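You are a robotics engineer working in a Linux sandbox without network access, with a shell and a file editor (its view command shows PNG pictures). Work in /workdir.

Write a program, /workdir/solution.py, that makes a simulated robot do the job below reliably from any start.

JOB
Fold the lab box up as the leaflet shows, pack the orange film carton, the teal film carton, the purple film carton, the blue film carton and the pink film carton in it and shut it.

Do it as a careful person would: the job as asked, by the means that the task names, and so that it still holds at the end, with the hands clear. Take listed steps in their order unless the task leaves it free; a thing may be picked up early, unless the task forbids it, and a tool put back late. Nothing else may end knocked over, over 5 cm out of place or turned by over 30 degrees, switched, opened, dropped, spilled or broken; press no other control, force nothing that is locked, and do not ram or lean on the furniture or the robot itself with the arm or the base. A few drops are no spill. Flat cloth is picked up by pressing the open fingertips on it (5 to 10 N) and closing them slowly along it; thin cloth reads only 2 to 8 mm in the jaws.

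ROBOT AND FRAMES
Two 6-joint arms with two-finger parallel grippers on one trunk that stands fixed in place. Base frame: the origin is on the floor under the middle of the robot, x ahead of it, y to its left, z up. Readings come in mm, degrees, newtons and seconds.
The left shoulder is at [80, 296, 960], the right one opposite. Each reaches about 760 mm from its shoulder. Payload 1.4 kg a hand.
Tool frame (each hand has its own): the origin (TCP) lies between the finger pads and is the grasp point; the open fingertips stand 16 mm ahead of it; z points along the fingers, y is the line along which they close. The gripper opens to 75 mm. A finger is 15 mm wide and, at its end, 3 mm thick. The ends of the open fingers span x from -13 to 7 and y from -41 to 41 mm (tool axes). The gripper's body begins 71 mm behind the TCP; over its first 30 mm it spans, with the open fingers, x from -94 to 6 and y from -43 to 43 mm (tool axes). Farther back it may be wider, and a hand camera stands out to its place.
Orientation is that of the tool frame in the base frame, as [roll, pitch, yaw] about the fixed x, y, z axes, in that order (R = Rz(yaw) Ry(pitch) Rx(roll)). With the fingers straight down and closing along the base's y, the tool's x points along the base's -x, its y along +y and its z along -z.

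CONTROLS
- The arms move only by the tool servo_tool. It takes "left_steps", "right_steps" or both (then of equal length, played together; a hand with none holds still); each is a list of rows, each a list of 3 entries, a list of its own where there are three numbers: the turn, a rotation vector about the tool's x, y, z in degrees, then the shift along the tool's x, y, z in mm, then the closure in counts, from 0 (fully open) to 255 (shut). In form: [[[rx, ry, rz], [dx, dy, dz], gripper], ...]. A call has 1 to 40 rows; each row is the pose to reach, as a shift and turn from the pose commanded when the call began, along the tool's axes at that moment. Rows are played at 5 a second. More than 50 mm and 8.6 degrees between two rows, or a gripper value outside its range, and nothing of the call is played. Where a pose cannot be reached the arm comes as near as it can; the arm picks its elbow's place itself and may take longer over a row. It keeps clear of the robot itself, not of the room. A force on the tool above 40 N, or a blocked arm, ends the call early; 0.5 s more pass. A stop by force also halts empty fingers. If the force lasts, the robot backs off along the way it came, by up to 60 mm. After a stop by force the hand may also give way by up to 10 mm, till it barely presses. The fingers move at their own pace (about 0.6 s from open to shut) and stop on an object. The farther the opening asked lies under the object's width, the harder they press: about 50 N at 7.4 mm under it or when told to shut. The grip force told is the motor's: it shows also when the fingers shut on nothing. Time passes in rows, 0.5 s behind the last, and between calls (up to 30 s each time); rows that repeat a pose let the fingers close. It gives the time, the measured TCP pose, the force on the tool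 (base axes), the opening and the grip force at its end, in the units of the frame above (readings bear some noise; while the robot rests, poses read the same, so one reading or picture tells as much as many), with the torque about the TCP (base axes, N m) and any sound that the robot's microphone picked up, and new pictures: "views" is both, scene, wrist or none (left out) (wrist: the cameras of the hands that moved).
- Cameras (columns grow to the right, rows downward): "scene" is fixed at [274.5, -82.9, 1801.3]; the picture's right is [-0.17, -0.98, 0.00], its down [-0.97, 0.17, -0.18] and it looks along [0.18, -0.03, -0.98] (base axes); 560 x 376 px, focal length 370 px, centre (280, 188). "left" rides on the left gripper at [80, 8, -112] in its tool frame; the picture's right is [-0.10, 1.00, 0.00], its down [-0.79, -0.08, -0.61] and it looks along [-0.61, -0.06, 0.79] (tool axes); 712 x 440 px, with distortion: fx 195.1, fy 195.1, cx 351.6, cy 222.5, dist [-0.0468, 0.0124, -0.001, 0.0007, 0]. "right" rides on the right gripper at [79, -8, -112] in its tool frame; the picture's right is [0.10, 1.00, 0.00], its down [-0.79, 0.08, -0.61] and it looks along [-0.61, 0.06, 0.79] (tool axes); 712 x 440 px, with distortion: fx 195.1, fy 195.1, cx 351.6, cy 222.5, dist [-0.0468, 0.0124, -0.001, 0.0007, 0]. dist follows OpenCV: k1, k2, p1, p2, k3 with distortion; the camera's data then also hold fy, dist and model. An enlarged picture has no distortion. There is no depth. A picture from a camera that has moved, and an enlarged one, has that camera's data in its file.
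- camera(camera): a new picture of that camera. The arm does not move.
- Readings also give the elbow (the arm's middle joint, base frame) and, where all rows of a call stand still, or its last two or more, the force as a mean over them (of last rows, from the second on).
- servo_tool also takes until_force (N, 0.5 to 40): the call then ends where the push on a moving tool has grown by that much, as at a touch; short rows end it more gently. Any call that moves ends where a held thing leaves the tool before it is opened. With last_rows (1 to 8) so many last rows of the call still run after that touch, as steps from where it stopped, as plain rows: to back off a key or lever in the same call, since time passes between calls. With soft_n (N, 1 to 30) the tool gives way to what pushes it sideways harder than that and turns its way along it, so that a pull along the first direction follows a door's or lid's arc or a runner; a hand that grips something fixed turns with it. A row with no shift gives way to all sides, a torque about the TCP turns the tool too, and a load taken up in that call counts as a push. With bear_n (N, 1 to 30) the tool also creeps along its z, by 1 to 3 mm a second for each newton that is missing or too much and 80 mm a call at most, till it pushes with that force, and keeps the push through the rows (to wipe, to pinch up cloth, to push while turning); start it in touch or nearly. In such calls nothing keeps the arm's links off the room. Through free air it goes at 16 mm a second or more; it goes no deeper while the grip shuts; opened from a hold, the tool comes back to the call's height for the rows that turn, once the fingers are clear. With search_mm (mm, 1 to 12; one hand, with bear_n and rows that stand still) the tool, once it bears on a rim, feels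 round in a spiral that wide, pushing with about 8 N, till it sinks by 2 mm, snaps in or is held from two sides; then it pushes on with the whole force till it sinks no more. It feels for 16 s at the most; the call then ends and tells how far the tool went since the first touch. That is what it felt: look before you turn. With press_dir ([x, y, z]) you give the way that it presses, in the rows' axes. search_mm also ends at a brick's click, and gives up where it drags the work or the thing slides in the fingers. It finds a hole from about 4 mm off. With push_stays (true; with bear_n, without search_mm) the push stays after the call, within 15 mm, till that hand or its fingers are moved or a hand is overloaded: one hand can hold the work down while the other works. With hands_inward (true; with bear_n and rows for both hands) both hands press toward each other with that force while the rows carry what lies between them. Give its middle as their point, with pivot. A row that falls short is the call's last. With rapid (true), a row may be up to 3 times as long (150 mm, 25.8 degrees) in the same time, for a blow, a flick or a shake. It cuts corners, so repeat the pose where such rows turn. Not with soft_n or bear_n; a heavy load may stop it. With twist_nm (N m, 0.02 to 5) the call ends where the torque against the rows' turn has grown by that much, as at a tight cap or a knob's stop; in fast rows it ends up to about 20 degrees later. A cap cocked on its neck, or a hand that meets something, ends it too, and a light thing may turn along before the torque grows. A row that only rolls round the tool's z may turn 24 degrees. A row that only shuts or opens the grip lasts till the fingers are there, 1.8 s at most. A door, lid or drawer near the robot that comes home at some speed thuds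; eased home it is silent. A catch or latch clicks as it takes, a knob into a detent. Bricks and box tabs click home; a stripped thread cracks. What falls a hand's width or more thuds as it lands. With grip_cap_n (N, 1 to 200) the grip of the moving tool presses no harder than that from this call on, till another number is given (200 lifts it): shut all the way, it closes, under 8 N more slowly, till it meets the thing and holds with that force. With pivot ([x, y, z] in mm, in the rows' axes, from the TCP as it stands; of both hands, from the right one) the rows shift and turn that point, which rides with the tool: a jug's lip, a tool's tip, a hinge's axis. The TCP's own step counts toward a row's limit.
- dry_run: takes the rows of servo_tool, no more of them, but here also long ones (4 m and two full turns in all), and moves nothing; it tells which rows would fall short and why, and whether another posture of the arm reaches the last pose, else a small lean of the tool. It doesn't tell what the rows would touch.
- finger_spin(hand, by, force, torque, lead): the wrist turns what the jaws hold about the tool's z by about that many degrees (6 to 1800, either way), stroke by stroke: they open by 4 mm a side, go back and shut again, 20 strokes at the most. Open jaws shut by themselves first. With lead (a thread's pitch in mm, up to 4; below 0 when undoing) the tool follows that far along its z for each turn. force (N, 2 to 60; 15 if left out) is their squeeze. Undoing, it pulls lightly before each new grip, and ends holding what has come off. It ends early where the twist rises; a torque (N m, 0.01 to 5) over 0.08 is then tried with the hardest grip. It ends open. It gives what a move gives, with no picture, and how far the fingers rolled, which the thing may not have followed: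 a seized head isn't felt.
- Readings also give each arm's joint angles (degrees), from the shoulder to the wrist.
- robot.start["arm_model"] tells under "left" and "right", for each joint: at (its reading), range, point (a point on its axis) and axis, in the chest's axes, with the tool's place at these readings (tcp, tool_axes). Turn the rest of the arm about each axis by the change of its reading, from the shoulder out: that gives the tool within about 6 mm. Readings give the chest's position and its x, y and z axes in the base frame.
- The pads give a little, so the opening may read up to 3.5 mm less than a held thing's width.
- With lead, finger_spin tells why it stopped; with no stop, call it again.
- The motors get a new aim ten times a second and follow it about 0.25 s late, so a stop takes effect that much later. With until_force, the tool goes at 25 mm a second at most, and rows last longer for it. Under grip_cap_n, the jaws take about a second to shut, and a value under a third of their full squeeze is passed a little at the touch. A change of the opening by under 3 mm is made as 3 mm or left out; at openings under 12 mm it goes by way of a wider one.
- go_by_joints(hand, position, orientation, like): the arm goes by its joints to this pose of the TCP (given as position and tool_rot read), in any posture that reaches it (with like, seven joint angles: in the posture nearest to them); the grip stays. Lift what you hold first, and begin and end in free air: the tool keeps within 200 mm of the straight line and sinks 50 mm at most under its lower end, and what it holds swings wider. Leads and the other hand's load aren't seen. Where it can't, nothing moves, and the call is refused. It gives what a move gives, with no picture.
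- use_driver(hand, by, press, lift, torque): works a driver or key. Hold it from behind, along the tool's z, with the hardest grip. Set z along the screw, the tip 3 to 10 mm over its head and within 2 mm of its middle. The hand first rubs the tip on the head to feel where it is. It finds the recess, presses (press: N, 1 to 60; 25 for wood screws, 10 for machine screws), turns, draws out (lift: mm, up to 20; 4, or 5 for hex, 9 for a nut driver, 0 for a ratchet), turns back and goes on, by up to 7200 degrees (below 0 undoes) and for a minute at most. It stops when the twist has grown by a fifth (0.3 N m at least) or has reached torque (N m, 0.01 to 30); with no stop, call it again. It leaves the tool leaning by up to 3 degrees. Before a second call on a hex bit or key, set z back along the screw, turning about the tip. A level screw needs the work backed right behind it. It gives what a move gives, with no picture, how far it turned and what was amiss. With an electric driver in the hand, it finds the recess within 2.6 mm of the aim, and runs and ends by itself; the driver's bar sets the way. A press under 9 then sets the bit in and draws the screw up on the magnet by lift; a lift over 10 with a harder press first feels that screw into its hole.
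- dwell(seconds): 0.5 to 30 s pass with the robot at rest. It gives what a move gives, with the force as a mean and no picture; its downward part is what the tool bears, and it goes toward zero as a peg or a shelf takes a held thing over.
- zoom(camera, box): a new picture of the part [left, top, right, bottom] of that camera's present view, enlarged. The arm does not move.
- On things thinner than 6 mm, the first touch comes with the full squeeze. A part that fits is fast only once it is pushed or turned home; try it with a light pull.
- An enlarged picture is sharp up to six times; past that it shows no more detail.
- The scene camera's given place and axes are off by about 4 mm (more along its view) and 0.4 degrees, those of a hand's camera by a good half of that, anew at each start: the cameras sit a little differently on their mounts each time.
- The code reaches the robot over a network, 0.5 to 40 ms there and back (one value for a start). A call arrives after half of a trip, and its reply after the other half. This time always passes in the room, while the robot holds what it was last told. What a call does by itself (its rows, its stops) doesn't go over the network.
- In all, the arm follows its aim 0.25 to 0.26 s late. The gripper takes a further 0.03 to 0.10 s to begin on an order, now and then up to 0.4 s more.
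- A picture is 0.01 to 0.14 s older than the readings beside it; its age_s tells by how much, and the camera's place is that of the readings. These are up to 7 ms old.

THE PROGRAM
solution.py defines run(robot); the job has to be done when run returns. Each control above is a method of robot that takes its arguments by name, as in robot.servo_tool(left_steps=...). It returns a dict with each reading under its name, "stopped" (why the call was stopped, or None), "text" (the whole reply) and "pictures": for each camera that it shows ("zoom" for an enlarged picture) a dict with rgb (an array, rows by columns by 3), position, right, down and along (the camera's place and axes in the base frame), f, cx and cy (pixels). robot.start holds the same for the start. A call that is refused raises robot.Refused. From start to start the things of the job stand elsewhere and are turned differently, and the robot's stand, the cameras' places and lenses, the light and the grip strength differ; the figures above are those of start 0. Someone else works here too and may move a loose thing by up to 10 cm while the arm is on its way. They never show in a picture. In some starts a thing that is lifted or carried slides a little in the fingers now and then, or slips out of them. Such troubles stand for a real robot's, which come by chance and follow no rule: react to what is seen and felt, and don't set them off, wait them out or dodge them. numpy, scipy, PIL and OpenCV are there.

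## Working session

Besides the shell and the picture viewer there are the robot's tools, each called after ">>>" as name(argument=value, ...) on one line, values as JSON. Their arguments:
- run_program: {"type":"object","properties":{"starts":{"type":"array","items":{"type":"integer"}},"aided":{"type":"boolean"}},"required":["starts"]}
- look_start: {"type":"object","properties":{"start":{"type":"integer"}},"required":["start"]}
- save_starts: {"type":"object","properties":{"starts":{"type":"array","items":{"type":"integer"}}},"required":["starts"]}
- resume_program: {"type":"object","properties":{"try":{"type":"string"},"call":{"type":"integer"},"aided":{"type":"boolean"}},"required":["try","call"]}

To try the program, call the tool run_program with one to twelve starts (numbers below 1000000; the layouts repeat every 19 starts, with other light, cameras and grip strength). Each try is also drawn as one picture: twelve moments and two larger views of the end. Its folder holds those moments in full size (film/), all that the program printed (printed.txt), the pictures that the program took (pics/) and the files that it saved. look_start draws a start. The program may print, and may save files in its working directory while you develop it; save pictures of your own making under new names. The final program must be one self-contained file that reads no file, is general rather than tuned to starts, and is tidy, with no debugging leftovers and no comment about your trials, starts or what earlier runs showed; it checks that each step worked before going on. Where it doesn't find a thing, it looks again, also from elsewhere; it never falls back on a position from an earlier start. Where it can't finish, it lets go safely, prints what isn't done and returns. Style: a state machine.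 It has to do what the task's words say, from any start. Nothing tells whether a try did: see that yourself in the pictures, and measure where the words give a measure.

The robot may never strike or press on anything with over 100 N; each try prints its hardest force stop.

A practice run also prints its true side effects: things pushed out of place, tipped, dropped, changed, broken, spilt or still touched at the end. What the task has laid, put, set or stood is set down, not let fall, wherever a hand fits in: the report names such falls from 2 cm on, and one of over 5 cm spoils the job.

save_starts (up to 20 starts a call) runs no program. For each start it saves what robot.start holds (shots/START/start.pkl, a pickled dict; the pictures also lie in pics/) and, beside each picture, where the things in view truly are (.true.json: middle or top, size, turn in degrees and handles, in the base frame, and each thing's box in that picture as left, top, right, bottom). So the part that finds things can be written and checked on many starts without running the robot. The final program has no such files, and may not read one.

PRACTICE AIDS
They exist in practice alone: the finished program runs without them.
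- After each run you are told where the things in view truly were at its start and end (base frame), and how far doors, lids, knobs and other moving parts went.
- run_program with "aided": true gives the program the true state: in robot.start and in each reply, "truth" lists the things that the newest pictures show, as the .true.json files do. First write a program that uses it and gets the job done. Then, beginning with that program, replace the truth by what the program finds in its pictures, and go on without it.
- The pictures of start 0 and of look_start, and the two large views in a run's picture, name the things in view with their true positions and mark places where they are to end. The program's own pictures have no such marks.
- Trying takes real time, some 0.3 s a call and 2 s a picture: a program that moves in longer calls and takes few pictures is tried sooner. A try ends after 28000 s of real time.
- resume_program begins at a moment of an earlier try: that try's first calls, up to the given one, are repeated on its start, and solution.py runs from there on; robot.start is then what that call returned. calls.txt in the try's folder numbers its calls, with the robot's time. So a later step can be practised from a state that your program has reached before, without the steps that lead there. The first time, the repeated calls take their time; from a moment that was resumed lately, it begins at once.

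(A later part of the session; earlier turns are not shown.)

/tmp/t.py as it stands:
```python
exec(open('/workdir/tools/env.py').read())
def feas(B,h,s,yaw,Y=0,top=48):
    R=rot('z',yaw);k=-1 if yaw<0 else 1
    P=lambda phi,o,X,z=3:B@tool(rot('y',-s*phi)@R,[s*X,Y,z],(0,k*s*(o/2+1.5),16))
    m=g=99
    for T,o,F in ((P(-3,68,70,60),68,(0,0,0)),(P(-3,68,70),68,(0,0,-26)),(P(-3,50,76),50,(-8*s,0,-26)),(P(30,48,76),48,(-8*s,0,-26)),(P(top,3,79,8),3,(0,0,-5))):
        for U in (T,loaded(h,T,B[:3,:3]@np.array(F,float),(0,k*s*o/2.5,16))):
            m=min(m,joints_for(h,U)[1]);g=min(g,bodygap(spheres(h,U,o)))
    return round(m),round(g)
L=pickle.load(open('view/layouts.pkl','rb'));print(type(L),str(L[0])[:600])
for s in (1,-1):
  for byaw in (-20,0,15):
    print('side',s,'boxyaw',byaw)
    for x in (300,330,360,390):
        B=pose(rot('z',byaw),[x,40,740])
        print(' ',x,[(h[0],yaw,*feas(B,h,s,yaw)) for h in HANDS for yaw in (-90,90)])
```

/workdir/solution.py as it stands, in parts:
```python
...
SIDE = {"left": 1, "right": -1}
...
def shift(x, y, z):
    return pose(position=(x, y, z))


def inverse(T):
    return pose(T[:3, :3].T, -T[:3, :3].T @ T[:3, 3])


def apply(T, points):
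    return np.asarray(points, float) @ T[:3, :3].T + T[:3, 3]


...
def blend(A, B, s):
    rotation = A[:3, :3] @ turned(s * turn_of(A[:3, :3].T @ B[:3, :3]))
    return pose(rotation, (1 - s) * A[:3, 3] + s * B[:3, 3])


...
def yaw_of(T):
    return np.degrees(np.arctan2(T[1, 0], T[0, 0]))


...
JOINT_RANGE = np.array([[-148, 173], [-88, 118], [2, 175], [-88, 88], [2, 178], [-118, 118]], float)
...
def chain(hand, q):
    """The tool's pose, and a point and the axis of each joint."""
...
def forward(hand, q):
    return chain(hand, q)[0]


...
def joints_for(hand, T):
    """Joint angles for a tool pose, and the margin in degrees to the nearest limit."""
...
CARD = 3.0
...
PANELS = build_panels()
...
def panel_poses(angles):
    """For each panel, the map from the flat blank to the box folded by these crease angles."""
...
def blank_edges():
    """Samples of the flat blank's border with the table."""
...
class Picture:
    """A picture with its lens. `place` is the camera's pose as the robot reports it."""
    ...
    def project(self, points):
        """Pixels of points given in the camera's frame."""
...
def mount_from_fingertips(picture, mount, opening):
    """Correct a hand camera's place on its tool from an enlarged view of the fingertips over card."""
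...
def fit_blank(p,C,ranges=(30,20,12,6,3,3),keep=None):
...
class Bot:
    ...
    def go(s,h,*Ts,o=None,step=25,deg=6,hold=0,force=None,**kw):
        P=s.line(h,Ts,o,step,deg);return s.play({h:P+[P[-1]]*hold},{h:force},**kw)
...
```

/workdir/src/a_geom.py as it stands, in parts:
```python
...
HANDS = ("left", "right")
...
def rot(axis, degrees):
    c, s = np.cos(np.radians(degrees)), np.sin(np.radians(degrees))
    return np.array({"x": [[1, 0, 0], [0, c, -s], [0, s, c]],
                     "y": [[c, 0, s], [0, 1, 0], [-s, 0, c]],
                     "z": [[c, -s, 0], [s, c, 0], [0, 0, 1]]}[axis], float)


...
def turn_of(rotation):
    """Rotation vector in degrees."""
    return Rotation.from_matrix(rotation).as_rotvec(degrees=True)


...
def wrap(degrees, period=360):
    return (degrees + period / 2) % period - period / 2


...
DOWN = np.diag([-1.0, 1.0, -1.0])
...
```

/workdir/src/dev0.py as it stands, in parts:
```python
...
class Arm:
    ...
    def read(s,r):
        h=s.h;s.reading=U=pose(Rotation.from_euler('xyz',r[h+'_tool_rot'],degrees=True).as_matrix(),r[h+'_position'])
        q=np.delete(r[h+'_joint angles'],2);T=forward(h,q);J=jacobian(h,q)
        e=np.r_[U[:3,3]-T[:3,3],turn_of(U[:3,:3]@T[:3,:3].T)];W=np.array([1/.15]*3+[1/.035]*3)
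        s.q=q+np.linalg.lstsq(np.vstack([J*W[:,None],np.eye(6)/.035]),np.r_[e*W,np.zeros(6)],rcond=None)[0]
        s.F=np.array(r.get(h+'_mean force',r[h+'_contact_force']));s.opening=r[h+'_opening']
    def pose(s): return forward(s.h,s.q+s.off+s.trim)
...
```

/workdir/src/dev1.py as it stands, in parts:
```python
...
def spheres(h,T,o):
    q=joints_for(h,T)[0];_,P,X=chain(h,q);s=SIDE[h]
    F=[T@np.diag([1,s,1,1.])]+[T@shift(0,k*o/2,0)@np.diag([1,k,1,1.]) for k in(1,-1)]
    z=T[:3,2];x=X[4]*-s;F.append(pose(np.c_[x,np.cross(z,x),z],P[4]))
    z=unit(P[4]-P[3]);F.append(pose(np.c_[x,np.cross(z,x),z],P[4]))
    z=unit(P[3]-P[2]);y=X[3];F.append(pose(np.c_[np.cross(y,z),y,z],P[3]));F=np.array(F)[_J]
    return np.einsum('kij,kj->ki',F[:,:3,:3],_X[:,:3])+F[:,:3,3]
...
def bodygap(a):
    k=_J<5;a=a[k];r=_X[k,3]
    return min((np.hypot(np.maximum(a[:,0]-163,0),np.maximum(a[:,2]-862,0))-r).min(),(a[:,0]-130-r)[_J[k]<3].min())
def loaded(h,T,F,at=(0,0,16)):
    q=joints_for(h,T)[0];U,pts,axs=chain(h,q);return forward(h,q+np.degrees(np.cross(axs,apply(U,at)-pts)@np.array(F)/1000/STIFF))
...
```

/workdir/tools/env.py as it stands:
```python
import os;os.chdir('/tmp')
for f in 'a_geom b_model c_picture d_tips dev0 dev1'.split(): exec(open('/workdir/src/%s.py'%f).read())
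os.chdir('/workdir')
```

>>> resume_program(try="012_start8", call=20, aided=true)

```text
start 8: the program ran to its end; ended at 29 s after 64 calls; force stops 0; side effects: none; picture: runs/032_start8/film.png
truly, at the start (base frame, mm): lab box middle [332.0, 26.0, 741.0], turned 173.0 degrees; orange film carton middle [370.0, 309.0, 754.0], turned 34.0 degrees; lab box inside top [331.0, 25.0, 743.0], turned 173.0 degrees; teal film carton middle [511.0, 356.0, 754.0], turned -177.0 degrees; purple film carton middle [538.0, 54.0, 754.0], turned -69.0 degrees; blue film carton middle [502.0, -155.0, 758.0], turned -170.0 degrees; pink film carton middle [510.0, -221.0, 758.0], turned 180.0 degrees; lab box wall top middle [348.0, 154.0, 741.0], turned to -0.0 degrees (shut 90.0, open 0.0); lab box front wall middle [345.0, 126.0, 741.0], turned to -0.0 degrees (shut 90.0, open 0.0); lab box right front ear middle [240.0, 142.0, 741.0], turned to -0.0 degrees (shut 90.0, open 0.0); lab box inner wall middle [352.0, 180.0, 741.0], turned to 0.0 degrees (shut 90.0, open 0.0); lab box right side middle [227.0, 40.0, 741.0], turned to -0.0 degrees (shut 90.0, open 0.0); lab box left front ear middle [449.0, 115.0, 741.0], turned to -0.0 degrees (shut 90.0, open 0.0); lab box lid flap middle [295.0, -258.0, 741.0], turned to 0.0 degrees (shut 90.0, open 0.0); lab box left side middle [436.0, 13.0, 741.0], turned to -0.0 degrees (shut 90.0, open 0.0); lab box back wall middle [319.0, -73.0, 741.0], turned to -0.0 degrees (shut 90.0, open 0.0)
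truly, at the end (base frame, mm): lab box middle [332.0, 26.0, 741.0], turned 173.0 degrees; orange film carton middle [370.0, 309.0, 754.0], turned 34.0 degrees; lab box inside top [331.0, 25.0, 743.0], turned 173.0 degrees; teal film carton middle [511.0, 356.0, 754.0], turned -177.0 degrees; purple film carton middle [538.0, 54.0, 754.0], turned -69.0 degrees; blue film carton middle [502.0, -155.0, 758.0], turned -170.0 degrees; pink film carton middle [510.0, -221.0, 758.0], turned 180.0 degrees; lab box inner wall middle [352.0, 180.0, 741.0], turned to 0.0 degrees (shut 90.0, open 0.0); lab box wall top middle [348.0, 154.0, 741.0], turned to -0.0 degrees (shut 90.0, open 0.0); lab box front wall middle [345.0, 126.0, 741.0], turned to -0.0 degrees (shut 90.0, open 0.0); lab box right front ear middle [240.0, 142.0, 741.0], turned to -0.0 degrees (shut 90.0, open 0.0); lab box left front ear middle [449.0, 115.0, 741.0], turned to -0.0 degrees (shut 90.0, open 0.0); lab box right side middle [227.0, 40.0, 741.0], turned to -0.0 degrees (shut 90.0, open 0.0); lab box left side middle [436.0, 13.0, 741.0], turned to -0.0 degrees (shut 90.0, open 0.0); yellow-dotted cap middle [315.0, 525.0, 746.0], turned 90.0 degrees; lab box lid flap middle [295.0, -258.0, 741.0], turned to 0.0 degrees (shut 90.0, open 0.0)
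truly, parts that move: lab box wall top turns from 90 (shut) to 0 (open) degrees: -0 at the start, -0 to -0 on the way, -0 at the end; lab box front wall turns from 90 (shut) to 0 (open) degrees: -0 at the start, -0 to -0 on the way, -0 at the end; lab box right front ear turns from 90 (shut) to 0 (open) degrees: -0 at the start, -0 to -0 on the way, -0 at the end; lab box inner wall turns from 90 (shut) to 0 (open) degrees: 0 at the start, 0 to 0 on the way, 0 at the end; lab box right side turns from 90 (shut) to 0 (open) degrees: -0 at the start, -0 to -0 on the way, -0 at the end; lab box left front ear turns from 90 (shut) to 0 (open) degrees: -0 at the start, -0 to -0 on the way, -0 at the end; lab box lid flap turns from 90 (shut) to 0 (open) degrees: 0 at the start, 0 to 0 on the way, 0 at the end; lab box left side turns from 90 (shut) to 0 (open) degrees: -0 at the start, -0 to -0 on the way, -0 at the end
```

```bash
cd /workdir && ./lg
```

```text
== runs/032_start8
-90 68 700 [190, 190, 190, 190, 190] left hand would fall short: row 27, 28, 29, 30, 31, 32, 33, 34, 35, 36 (row 27: the arm would meet the robot's body; short by 3.0 mm and 0.0 degrees; 
-90 68 760 [222, 222, 222, 222, 222] 
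-90 68 820 [214, 214, 214, 214, 214] 
-90 68 880 [None, None, None, 170, 186] 
-90 0 700 [190, 190, 190, 190, 190] left hand would fall short: row 27, 28, 29, 30, 31, 32, 33, 34, 35, 36 (row 27: the arm would meet the robot's body; short by 3.0 mm and 0.0 degrees; 
-90 0 760 [222, 222, 222, 222, 222] 
-90 0 820 [214, 214, 214, 214, 214] 
-90 0 880 [None, None, None, 170, 186] 
0 0 700 [262, 262, 262, 262, 262] left hand would fall short: row 9, 10, 11, 12, 13, 14, 15, 16, 17, 18, 19, 20, 21, 22, 23, 24, 25, 26, 27, 28, 29, 30, 31, 32, 33, 34, 35, 36 (row 9: 
0 0 760 [166, 166, 166, 198, 198] 
0 0 820 [166, 166, 166, 214, 182] 
0 0 880 [None, None, None, 202, 178] 
```

```bash
cd /workdir && python3 - <<'E'
s=open('src/dev1.py').read()
s=s.replace("return min((np.hypot(np.maximum(a[:,0]-163,0),np.maximum(a[:,2]-862,0))-r).min(),(a[:,0]-130-r)[_J[k]<3].min())","return min((np.hypot(np.maximum(a[:,0]-163,0),np.maximum(abs(a[:,2]-841)-21,0))-r).min(),(np.hypot(a[:,0]-60,abs(a[:,1])-300)-60-r)[_J[k]<3].min())")
open('src/dev1.py','w').write(s)
E
cat > /tmp/t2.py <<'E'
exec(open('/workdir/tools/env.py').read())
print(_S)
for yaw,o in ((-90,68),(0,0)):
  for z in (700,760,820,880):
    print(yaw,z,[next((int(x) for x in np.arange(290,150,-2) if bodygap(spheres('left',pose(rot('z',yaw)@DOWN,[x,y,z]),o))<0),None) for y in (50,250,350)])
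T=pose(rot('z',-90)@DOWN,[240,40,756]);U=loaded('left',T,(0,0,-26),(0,22,16));print((U-T)[:3,3],turn_of(U[:3,:3]@T[:3,:3].T))
E
python3 /tmp/t2.py; python3 /tmp/t.py | tail -15
```

```text
[[   0.    87.6    7.3 -121.9   14.6]
 [   0.   -44.     0.  -110.    27. ]
 [   0.   -51.7  -10.  -146.1   18.4]
 [   0.   -90.8    8.5 -105.7    4.9]
 [   0.    34.1   -1.1 -121.5    5.9]
 [   0.   -86.   -39.4  -88.1    7.2]
 [   0.   -89.3   32.7  -76.     5.3]
 [   0.   -42.8  -38.3  -56.9    7. ]
 [   0.   -44.6   32.5  -90.     5.4]
 [   0.    -0.7  -39.   -76.3    6.7]
 [   0.    -3.3   52.7  -75.9    6.3]
 [   0.    -6.1   -6.2  -80.1    2.3]
 [   1.     3.4    5.6   12.7    3.5]
 [   1.     1.3    9.7  -15.5    5.7]
 [   1.   -31.5    4.1  -10.8    2.2]
 [   1.    -1.5    8.7  -39.9    2.8]
 [   1.   -57.6   10.5  -28.6    3.3]
 [   1.    12.8   28.   -59.1    2. ]
 [   1.   -29.5   25.5  -58.6    3.8]
 [   1.   -91.9   20.1  -59.5    8.1]
 [   3.    -6.5   -0.9    7.3   29.6]
 [   4.     7.6   -0.6   -0.5   29.1]
 [   4.   -24.2   -0.2  -14.9   27.8]
 [   4.   -71.9   -0.1    4.8   29.8]
 [   4.   -69.5    1.   -20.2   30. ]
 [   4.    -0.2    0.9  -79.3   47.9]
 [   4.    -6.2   -0.5  -62.4   46.8]
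 [   5.    -3.8   -2.8  -73.    29.7]
 [   5.   -33.9    1.5 -177.7   48.6]]
-90 700 [194, 198, 198]
-90 760 [226, 226, 226]
-90 820 [212, 212, 212]
-90 880 [None, 170, 178]
0 700 [264, 264, 264]
0 760 [176, 208, 194]
0 820 [168, 208, 194]
0 880 [None, 208, 194]
[-29.2  14.1 -38.7] [0.8 7.6 0.2]
side -1 boxyaw -20
  300 [('l', -90, 1, -27), ('l', 90, -4, -15), ('r', -90, -62, -27), ('r', 90, 15, -15)]
  330 [('l', -90, -6, -7), ('l', 90, 0, -15), ('r', -90, -60, -6), ('r', 90, 3, 5)]
  360 [('l', -90, -14, -5), ('l', 90, -7, 2), ('r', -90, -56, 5), ('r', 90, -30, 30)]
  390 [('l', -90, -30, 18), ('l', 90, -16, 27), ('r', -90, -52, 28), ('r', 90, -68, 60)]
side -1 boxyaw 0
  300 [('l', -90, 8, -15), ('l', 90, -33, -27), ('r', -90, -40, -26), ('r', 90, -8, -13)]
  330 [('l', -90, 1, -1), ('l', 90, -27, -5), ('r', -90, -36, -2), ('r', 90, -28, -1)]
  360 [('l', -90, -8, 21), ('l', 90, -23, 3), ('r', -90, -31, 16), ('r', 90, -63, 25)]
  390 [('l', -90, -26, 45), ('l', 90, -18, 13), ('r', -90, -27, 26), ('r', 90, -100, 54)]
side -1 boxyaw 15
  300 [('l', -90, 18, -12), ('l', 90, -53, -27), ('r', -90, -21, -13), ('r', 90, -22, -25)]
  330 [('l', -90, 10, 5), ('l', 90, -47, -9), ('r', -90, -16, -5), ('r', 90, -40, -7)]
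  360 [('l', -90, 2, 27), ('l', 90, -42, -2), ('r', -90, -23, 12), ('r', 90, -73, 8)]
  390 [('l', -90, -12, 56), ('l', 90, -38, 11), ('r', -90, -44, 34), ('r', 90, -108, 34)]
```

```bash
cd /workdir && python3 - <<'E'
s=open('/tmp/t.py').read()
exec(s[:s.index("L=pickle")])
L=pickle.load(open('view/layouts.pkl','rb'))
for k in range(19):
    c,y,_=L[k]['lab box'];B=pose(rot('z',y-180),[*c[:2],740])
    r=sorted([(min(f),h[0],yaw,s,Y) for h in HANDS for yaw in (-90,90) for s in (1,-1) for Y in (-50,0,50) for f in [feas(B,h,s,yaw,Y,top=30)]])[::-1]
    print(k,c[:2],round(wrap(y-180)),r[0],[x for x in r if x[4]==0 and x[2]==(-90 if x[1]=='l' else 90)][:2])
E
cat tools/layouts.py | head -30
```

```text
0 [394.0, 88.0] -21 (18, 'l', 90, -1, 50) [(14, 'l', -90, -1, 0), (6, 'l', -90, 1, 0)]
1 [362.0, -31.0] -10 (22, 'r', 90, 1, -50) [(21, 'r', 90, -1, 0), (11, 'r', 90, 1, 0)]
2 [422.0, -67.0] -13 (19, 'r', 90, -1, -50) [(12, 'r', 90, -1, 0), (-43, 'r', 90, 1, 0)]
3 [376.0, -61.0] -28 (29, 'r', 90, 1, -50) [(29, 'r', 90, -1, 0), (20, 'r', 90, 1, 0)]
4 [332.0, 152.0] 1 (35, 'l', -90, 1, 50) [(32, 'l', -90, 1, 0), (-7, 'l', -90, -1, 0)]
5 [328.0, 95.0] -4 (31, 'l', -90, 1, 50) [(27, 'l', -90, 1, 0), (-7, 'l', -90, -1, 0)]
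6 [313.0, 24.0] -5 (26, 'l', -90, 1, 50) [(19, 'l', -90, 1, 0), (10, 'r', 90, 1, 0)]
7 [327.0, 110.0] 12 (35, 'l', -90, 1, 50) [(30, 'l', -90, 1, 0), (5, 'l', -90, -1, 0)]
8 [332.0, 26.0] -7 (22, 'l', -90, 1, 50) [(14, 'l', -90, 1, 0), (5, 'r', 90, -1, 0)]
9 [292.0, -72.0] -38 (38, 'r', 90, 1, 0) [(38, 'r', 90, 1, 0), (-15, 'r', 90, -1, 0)]
10 [353.0, 98.0] -29 (24, 'l', 90, 1, 0) [(23, 'l', -90, 1, 0), (-7, 'l', -90, -1, 0)]
11 [339.0, 134.0] -17 (31, 'l', -90, 1, 50) [(29, 'l', -90, 1, 0), (-7, 'l', -90, -1, 0)]
12 [414.0, -13.0] -6 (13, 'r', 90, -1, -50) [(3, 'r', 90, -1, 0), (-14, 'l', -90, -1, 0)]
13 [344.0, 214.0] 7 (34, 'l', -90, 1, 0) [(34, 'l', -90, 1, 0), (0, 'l', -90, -1, 0)]
14 [308.0, 26.0] -19 (29, 'r', 90, 1, -50) [(19, 'r', 90, 1, 0), (19, 'l', -90, 1, 0)]
15 [301.0, 6.0] 13 (31, 'l', -90, 1, 50) [(24, 'l', -90, 1, 0), (13, 'r', 90, 1, 0)]
16 [308.0, 1.0] 19 (32, 'l', -90, 1, 50) [(23, 'l', -90, 1, 0), (11, 'r', 90, 1, 0)]
17 [349.0, 66.0] 7 (28, 'l', -90, 1, 50) [(21, 'l', -90, 1, 0), (14, 'l', -90, -1, 0)]
18 [350.0, -60.0] -17 (30, 'r', 90, 1, -50) [(22, 'r', 90, 1, 0), (19, 'r', 90, -1, 0)]
import pickle,json,glob
for f in 'a_geom b_model c_picture'.split(): exec(open('src/%s.py'%f).read())
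S=.36;ims=[];L={}
xs=np.arange(800,80,-1/S);ys=np.arange(560,-500,-1/S)
G=np.stack([*np.meshgrid(xs,ys,indexing='ij'),np.full((len(xs),len(ys)),740)],-1)
px=lambda p:np.int32(np.round([[(560-y)*S,(800-x)*S] for x,y,*_ in p]))
for k in range(19):
    st=pickle.load(open(f'shots/{k}/start.pkl','rb'));p=Picture(st['pictures']['scene'])
    u=p.project(apply(inverse(p.place),G));im=sample(p.rgb,u)*p.holds(u)[...,None];im=np.clip(255*(im/255)**.6,0,255).astype('u1')[...,::-1].copy()
    T={}
    for f in glob.glob(f'shots/{k}/pics/*.true.json'):
        for t in json.load(open(f))['things']: T[t['name']]=t
    L[k]={n:(t['centre'],t['yaw'],t['size']) for n,t in T.items() if 'size' in t and 'centre' in t and 'yaw' in t}
    for n,(c,yaw,s) in L[k].items():
        P=apply(pose(rot('z',yaw),c),np.array([[1,1,0],[1,-1,0],[-1,-1,0],[-1,1,0]])*s/2);cv2.polylines(im,[px(P)],True,(0,255,0) if 'carton' in n else (0,0,255))
    for x in (200,300,400,500,600):
        for y in range(-400,501,100): cv2.circle(im,tuple(map(int,px([(x,y)])[0])),2 if y==0 else 1,(0,255,255),-1)
    c=L[k].get('lab box',[[0,0],180]);cv2.putText(im,f'{k} {c[0][0]:.0f},{c[0][1]:.0f},{wrap(c[1]-180):.0f}',(3,12),0,.45,(0,255,255));ims.append(im)
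ims.append(ims[0]*0);pickle.dump(L,open('view/layouts.pkl','wb'))
cv2.imwrite('view/a.png',np.vstack([np.hstack(ims[i:i+4]) for i in range(0,20,4)]))
```

```bash
cd /workdir && python3 tools/layouts.py
```

```text
(no output)
```

View /workdir/view/a.png

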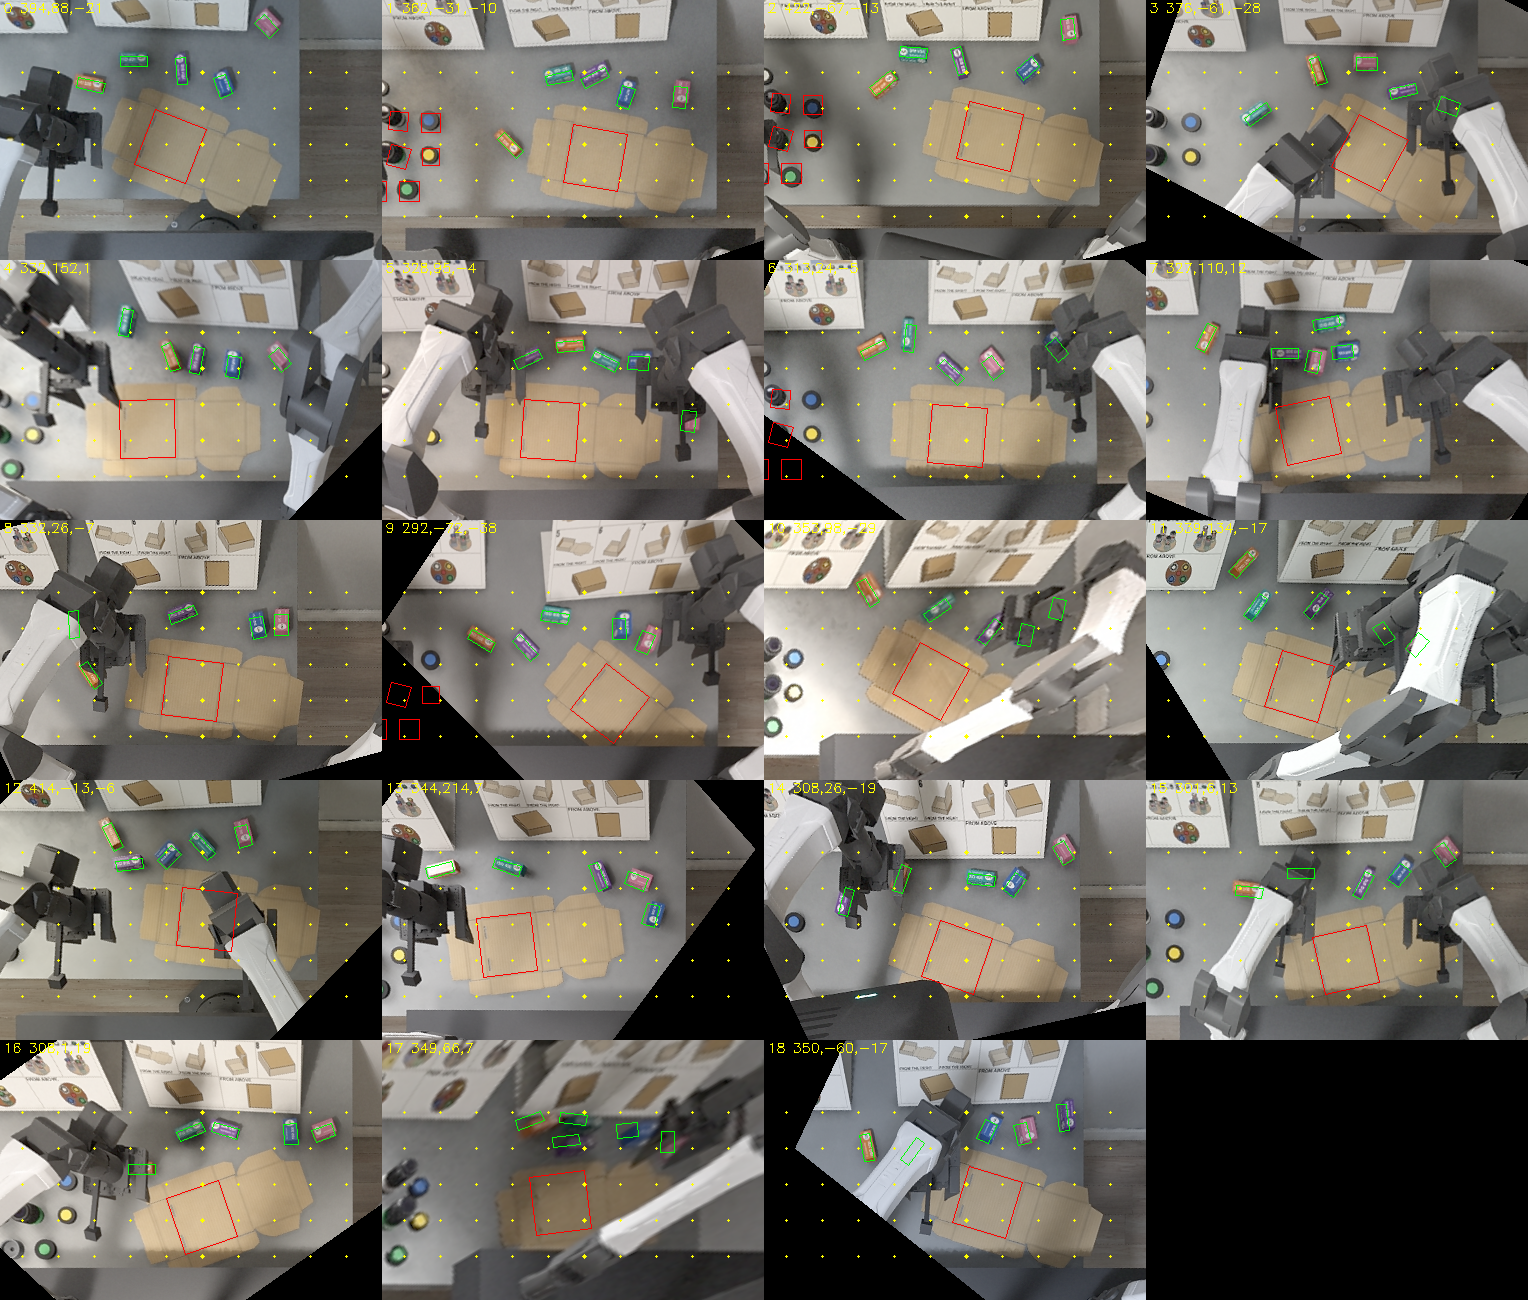

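```bash
cd /workdir && mkdir -p src/old && mv src/e[0-9]*.py src/lib0.py src/old/ && cp src/dev0.py src/dev1.py src/old/ && cat > src/f_motion.py <<'E'


# ---------------------------------------------------------------- moving the soft arms

STIFFNESS = np.array([80, 80, 80, 10, 10, 10.0])          # N m per radian
STICTION = np.array([0.42, 1.05, 0.78, 0.6, 0.62, 0.6])   # degrees by which a joint trails its command
SAG = np.array([0, 0.17, 0.11, 0.03, 0, 0])
TIP = (0, 0, 16)
WIDEST = 75


class Trouble(Exception):
    """A step did not go as it should."""


class Aim:
    """Where a hand is to be: its point `at` on `place` of a frame, turned from straight down by `turn`,
    with the fingers at `opening` and that point pushing with `force`."""

    def __init__(self, frame, place, turn, opening, at=TIP, force=(0, 0, 0)):
        rotation = frame[:3, :3] @ turn @ DOWN
        self.at, self.opening = np.array(at, float), opening
        self.pose = pose(rotation, apply(frame, place) - rotation @ self.at)
        self.force = frame[:3, :3] @ np.array(force, float)

    @staticmethod
    def of(T, opening, at=TIP, force=(0, 0, 0)):
        return Aim(np.eye(4), apply(T, at), T[:3, :3] @ DOWN, opening, at, force)

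    def rows_from(self, start, pace):
        way = np.linalg.norm(apply(self.pose, self.at) - apply(start.pose, self.at))
        turn = np.linalg.norm(turn_of(start.pose[:3, :3].T @ self.pose[:3, :3]))
        push = np.abs(self.force - start.force) / (1.5, 1.5, 6)
        return int(np.ceil(max(1, way / pace, turn / min(pace / 2, 8), *push) - 0.01))

    def part_from(self, start, s):
        pivot = shift(*self.at)
        T = blend(start.pose @ pivot, self.pose @ pivot, s) @ inverse(pivot)
        return Aim.of(T, self.opening, (1 - s) * start.at + s * self.at, (1 - s) * start.force + s * self.force)


class Arm:
    def __init__(self, hand, reply):
        self.hand = hand
        self.error = np.zeros(6)     # true joint angles less the read ones
        self.heading = np.zeros(6)   # the way each joint last went
        self.read(reply)
        self.forget_command()
        self.mount = inverse(self.reading) @ Picture(reply["pictures"][hand]).place

    def read(self, reply):
        def get(name):
            return reply[f"{self.hand}_{name}"]
        self.reading = pose(Rotation.from_euler("xyz", get("tool_rot"), degrees=True).as_matrix(), get("position"))
        self.joints = np.delete(get("joint angles"), 2)
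        self.opening, self.force = get("opening"), np.array(get("contact_force"))

    @property
    def pose(self):
        return forward(self.hand, self.joints + self.error)

    def forget_command(self):
        self.command = self.reading
        self.aim = Aim.of(self.pose, self.opening)

    def commands(self, aims):
        """The poses to command so that friction, sag and load leave the hand at these aims."""
        last = self.joints
        for aim in aims:
            q = joints_for(self.hand, aim.pose)[0] - self.error
            self.heading = np.clip(self.heading + (q - last) / 0.03, -1, 1)
            T, points, axes = chain(self.hand, q)
            torque = np.cross(axes, apply(T, aim.at) - points) @ aim.force / 1000
            lead = STICTION * self.heading - SAG + np.degrees(torque / STIFFNESS)
            last = q
            yield forward(self.hand, np.clip(q + lead, JOINT_RANGE[:, 0] + 1.5, JOINT_RANGE[:, 1] - 1.5))


class Rig:
    """The robot's controls, in terms of aims."""

    def __init__(self, robot):
        self.robot, self.reply = robot, robot.start
        self.arms = {hand: Arm(hand, robot.start) for hand in HANDS}

    def call(self, control, **arguments):
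        try:
            reply = getattr(self.robot, control)(**arguments)
        except self.robot.Refused as refusal:
            raise Trouble(f"{control} was refused: {refusal}")
        if "left_position" in reply:
            self.reply = reply
            for arm in self.arms.values():
                arm.read(reply)
        return reply

    def jump(self, hand, T):
        """Go through free air by the joints; this also makes the commanded pose known."""
        angles = Rotation.from_matrix(T[:3, :3]).as_euler("xyz", degrees=True)
        reply = self.call("go_by_joints", hand=hand, position=T[:3, 3].tolist(), orientation=angles.tolist())
        self.arms[hand].forget_command()
        if reply["stopped"]:
            raise Trouble(reply["stopped"])
        self.arms[hand].command = T

    def move(self, hand, *aims, pace=25, **options):
        return self.move_together({hand: aims}, pace, **options)

    def move_together(self, paths, pace=25, **options):
        """Lead hands through equally many aims, by at most `pace` mm a row."""
        dense, last = {hand: [] for hand in paths}, {hand: self.arms[hand].aim for hand in paths}
        for aims in zip(*paths.values()):
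            count = max(aim.rows_from(last[hand], pace) for hand, aim in zip(paths, aims))
            for hand, aim in zip(paths, aims):
                dense[hand] += [aim.part_from(last[hand], (k + 1) / count) for k in range(count)]
                last[hand] = aim
        poses = {hand: [self.arms[hand].command, *self.arms[hand].commands(dense[hand])] for hand in paths}
        rows = []
        for k, aims in enumerate(zip(*dense.values())):
            steps = [inverse(p[k]) @ p[k + 1] for p in poses.values()]
            count = 1 + int(max(max(np.linalg.norm(D[:3, 3]) / 48, np.linalg.norm(turn_of(D[:3, :3])) / 8.4)
                                for D in steps))
            rows += [{hand: (blend(poses[hand][k], poses[hand][k + 1], (i + 1) / count), aim)
                      for hand, aim in zip(paths, aims)} for i in range(count)]
        for first in range(0, len(rows), 40):
            self.play(rows[first:first + 40], options)
        return self.reply

    def play(self, rows, options):
        steps = {}
        for hand in rows[0]:
            origin = inverse(self.arms[hand].command)
            steps[hand + "_steps"] = [
                [turn_of((origin @ T)[:3, :3]).tolist(), (origin @ T)[:3, 3].tolist(),
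                 int(np.clip(round(255 * (1 - aim.opening / WIDEST)), 0, 255))]
                for T, aim in (row[hand] for row in rows)]
        reply = self.call("servo_tool", **steps, **options)
        short = reply["stopped"] or ("out of reach" in reply["text"] and "a pose was out of reach")
        for hand, (T, aim) in rows[-1].items():
            self.arms[hand].command, self.arms[hand].aim = T, aim
            if short:
                self.arms[hand].forget_command()
        if short:
            raise Trouble(short)

    def wait(self, seconds):
        self.call("dwell", seconds=seconds)

    def picture(self, camera):
        return Picture(self.call("camera", camera=camera)["pictures"][camera])
E
cat > src/k_fold.py <<'E'


# ---------------------------------------------------------------- one hand on one flat panel

class PanelGrip:
    """A hand that straddles a flat panel: the inner fingertip by its crease, the outer one at its edge.
    The frame stands on the table under the crease, with x towards the edge. A lean is towards -x."""

    PRESS, PULL = 26, 8

    def __init__(self, rig, hand, frame, length, yaw):
        self.rig, self.hand, self.frame, self.length, self.yaw = rig, hand, frame, length, yaw
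        self.arm = rig.arms[hand]
        self.inner = -np.sign(np.sin(np.radians(-yaw)))
        self.x, self.z = -5.0, CARD

    def aim(self, lean, opening, force=(0, 0, 0), up=0, width=None):
        at = (0, self.inner * ((opening if width is None else width) / 2 + 1.5), TIP[2])
        return Aim(self.frame, (self.x, 0, self.z + up), rot("y", -lean) @ rot("z", self.yaw), opening, at, force)

    def standing(self, opening):
        """Both fingertips pressed down, the inner one harder."""
        aim = self.aim(-3, opening, (0, 0, -self.PRESS))
        aim.at[1] *= 0.65
        return aim

    def land(self, opening):
        self.rig.move(self.hand, self.aim(-3, opening, up=10))
        self.rig.move(self.hand, self.aim(-3, opening, up=-2), *[self.standing(opening)] * 2, pace=3)
        self.z = apply(inverse(self.frame) @ self.arm.pose, self.aim(-3, opening).at)[2]

    def pinch(self):
        """Close until the inner tip has slid to the crease and the edge is squeezed.
        True if the panel was steep enough to fold up between the fingers instead."""
        opening = self.length
        self.rig.move(self.hand, *map(self.standing, np.arange(opening, self.arm.opening - 3, 3.2)[::-1]))
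        while self.arm.opening - opening < 1.5:
            opening -= 3.2
            if opening < 0.6 * self.length:
                return True
            self.rig.move(self.hand, self.standing(opening))
        return False

    def rock(self, lean):
        """Roll over the inner tip, so that the outer one lifts the edge, and let go."""
        opening, width, force = self.arm.aim.opening, self.arm.opening, (-self.PULL, 0, -self.PRESS)
        self.rig.move(self.hand, self.aim(-3, opening, force, width=width), self.aim(lean, opening, force), pace=2.4)
        self.rig.wait(4)
        wide = self.length + 20
        self.rig.move(self.hand, self.aim(lean, opening, (0, 0, -self.PRESS)), self.aim(lean, opening + 5, (0, 0, -6)),
                      self.aim(lean, opening + 12), self.aim(lean, wide, up=12), self.aim(0, wide, up=12))

    def clasp(self):
        """Shut the fingers on the panel's faces."""
        steps = np.arange(self.arm.aim.opening - 4, 11, -4)
        self.rig.move(self.hand, *[self.aim(-3, opening, (0, 0, -12)) for opening in steps])
        self.x += 2
        self.rig.move(self.hand, *[self.aim(-3, 0, (0, 0, -4), width=CARD)] * 3)

    def bend(self, lean, seconds):
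        """Hold the clasped panel past upright: a crease keeps only part of its fold."""
        self.rig.move(self.hand, self.aim(lean, 0, (0, 0, -5), width=CARD), pace=6)
        self.rig.wait(seconds)
E
cat > src/dev0.py <<'E'

import pickle, time, sys, os
from scipy.optimize import least_squares
np.set_printoptions(precision=1,suppress=True,linewidth=200)
LOG=open('log.txt','w')
def log(*a): print(*a,file=LOG,flush=True)
NAMES={'left side':'far side','right side':'near side','front wall':'front','wall top':'rim','inner wall':'inner','back wall':'back','lid flap':'flap','lid':'lid','left lid wing':'far wing','right lid wing':'near wing','left front ear':'far front ear','right front ear':'near front ear','left back ear':'far back ear','right back ear':'near back ear'}
class Spy:
    def __init__(s,robot): s.r=robot;s.start=robot.start;s.Refused=robot.Refused;s.n=0;s.ang={};s.things={};s.note(robot.start)
    def note(s,r):
        for t in r.get('truth',[]):
            s.things[t['name']]=t
            if t['name']=='lab box': s.tb=t;s.B=pose(rot('z',t['yaw']-180),t['centre'][:2]+[740])
            if t['name'][8:] in NAMES: s.ang[NAMES[t['name'][8:]]]=t['now']
    def __getattr__(s,f):
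        def call(**k):
            r=getattr(s.r,f)(**k);s.n+=1;s.note(r)
            for l in r['text'].split('\n'):
                if not l.startswith(('time','left_','right_','chest','left joints','right joints')) and f not in('camera','zoom','dry_run'): log('TEXT',s.n,l[:200])
            return r
        return call
    def state(s): return (s.tb['centre'],s.tb['yaw'],s.tb['tilt'],{k:v for k,v in s.ang.items() if abs(v)>.9})
    def peek(s,at,w=47):
        if 'scene' not in vars(s): s.scene=Picture(s.camera(camera='scene')['pictures']['scene'])
        u=s.scene.project(apply(inverse(s.scene.place)@s.B,at))
        return s.zoom(camera='scene',box=[int(max(0,u[0]-w)),int(max(0,u[1]-w/1.3)),int(min(560,u[0]+w)),int(min(376,u[1]+w/1.3))])
    def angs(s,*names):
        seen=set()
        for n in names:
            if n not in seen: seen|={NAMES.get(t['name'][8:]) for t in s.peek(apply(panel_poses(s.ang)[n],[*np.mean(PANELS[n][3],0),0]))['truth']}
        return [s.ang.get(n) if n in seen else None for n in names]
    def box(s): return (*s.tb['centre'],round(wrap(s.tb['yaw']-180)),s.tb['tilt'])
def save(rig,extra=None):
    s=rig.robot;pickle.dump(({h:{**vars(a),'aim':vars(a.aim)} for h,a in rig.arms.items()},s.ang,s.things,extra),open('/workdir/view/st_%s_%d.pkl'%(os.getcwd().split('/')[-1],s.n),'wb'));log('SAVED',s.n)
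def resume(robot,name):
    global S
    S=Spy(robot);S.n=int(name.split('_')[-1]);rig=Rig.__new__(Rig);rig.robot=S;rig.arms={}
    A,S.ang,S.things,rig.extra=pickle.load(open('/workdir/view/st_%s.pkl'%name,'rb'));S.note({'truth':S.things.values()})
    for h,v in A.items():
        a=rig.arms[h]=Arm.__new__(Arm);vars(a).update(v);a.aim=Aim.__new__(Aim);vars(a.aim).update(v['aim'])
    old={h:a.reading for h,a in rig.arms.items()};rig.wait(.5);S.peek((0,0,0))
    assert all(np.abs(old[h]-a.reading).max()<6 for h,a in rig.arms.items()),'wrong call'
    return rig
def tipB(rig,h,at=TIP): return apply(inverse(S.B)@rig.arms[h].pose,at)
def card_score(p):
    im=p.rgb;return (im[...,0]-im[...,2])/(im.sum(-1)+30)
def unhid(u): return ~((u[:,1]>190)&(abs(u[:,0]-350)<60+(u[:,1]-190)))
BP,BN=blank_edges()
E
sed -n '/^def fit_blank/,/^    return C,ok/p' src/old/dev0.py >> src/dev0.py
cat >> src/dev0.py <<'E'
def setup(robot):
    global S
    S=Spy(robot);rig=Rig(S)
    for h in HANDS: rig.jump(h,pose(DOWN,[300,300*SIDE[h],980]))
    S.peek((0,0,0))
    for h in HANDS:
        a=rig.arms[h];D=[];Ts=[S.B@pose(DOWN,[-20,0,80]),S.B@pose(DOWN,[-20,60*SIDE[h],180]),S.B@pose(rot('z',-70*SIDE[h])@DOWN,[60,60*SIDE[h],80])]
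        for k,T in enumerate(Ts):
            rig.move(h,Aim.of(T,75))
            if k==0: a.mount=mount_from_fingertips(Picture(rig.call('zoom',camera=h,box=[275,155,430,250])['pictures']['zoom']),a.mount,75)
            C,n,e=fit_blank(rig.picture(h),inverse(S.B)@a.pose@a.mount);D.append((a.joints,S.B@C@inverse(a.mount)))
        def res(x): return np.r_[np.concatenate([np.r_[forward(h,q+x)[:3,3]-U[:3,3],3*turn_of(forward(h,q+x)[:3,:3]@U[:3,:3].T)] for q,U in D]),x/3]
        o=least_squares(res,np.zeros(6));a.error=o.x;log('calib',h,o.x,o.fun.std());a.aim=Aim.of(a.pose,75)
        rig.move(h,Aim.of(pose(DOWN,[320,300*SIDE[h],920]),75))
    return rig
E
cat > mk <<'E'
#!/bin/bash
cd /workdir; cat src/[a-z]_*.py src/dev0.py src/dev1.py src/$1.py > solution.py
E
cat > tools/env.py <<'E'
import os,glob;os.chdir('/tmp')
for f in sorted(glob.glob('/workdir/src/[a-z]_*.py'))+['/workdir/src/dev0.py','/workdir/src/dev1.py']: exec(open(f).read())
os.chdir('/workdir')
E
cat > src/x1.py <<'E'
def crease(B,name,along=0):
    _,p,ax,_,_=PANELS[name];return B@pose(rot('z',np.degrees(np.arctan2(ax[0],-ax[1]))),[p[0]+along*abs(ax[0]),p[1]+along*abs(ax[1]),0])
def stand_up(rig,h,name,length,yawB,along=0,dx=0,rock=40):
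    F=crease(S.B,name,along);g=PanelGrip(rig,h,F,length,wrap(yawB+yaw_of(S.B)-yaw_of(F)))
    g.x=-11+dx;rig.move(h,g.aim(-3,length+20,up=70))
    for k in range(5):
        g.frame=crease(S.B,name,along);g.land(length+(20 if k==0 else 14));up=g.pinch();log(name,k,'pinch',up,g.arm.opening,g.arm.aim.opening,S.angs(name),S.box())
        if up: break
        g.rock(rock);g.x=-5+dx;log('  rocked',S.angs(name),S.box())
    g.clasp();log('  clasp',g.arm.opening,S.angs(name),S.box());return g
def let_go(rig,g,name,B1):
    B0=S.B;g.frame=B1@inverse(B0)@g.frame
    rig.move(g.hand,g.aim(-2,0,up=1,width=3),pace=6);rig.move(g.hand,*[g.aim(-2,28,up=2,width=0)]*3,g.aim(-2,28,up=70,width=0));log('  free',S.angs(name),S.box(),rig.reply['time_s'])
E
cat > src/e1.py <<'E'
exec(open('/workdir/src/x1.py').read())
def run(robot):
    rig=setup(robot);save(rig);W=shift(348,50,740)
    g=stand_up(rig,'left','far side',47.7,-90,dx=-2.5);g.bend(48,10);log('  bent',S.angs('far side'),S.box());let_go(rig,g,'far side',W);save(rig)
    g=stand_up(rig,'left','near side',47.7,-90,rock=32)
    g.frame=pose(rot('z',8),[325,60,740])@inverse(S.B)@g.frame;g.bend(46,10);log('  bent',S.angs('near side'),S.box());let_go(rig,g,'near side',W);S.peek((0,0,0),90);save(rig)
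E
./mk e1
```

```text
(no output)
```

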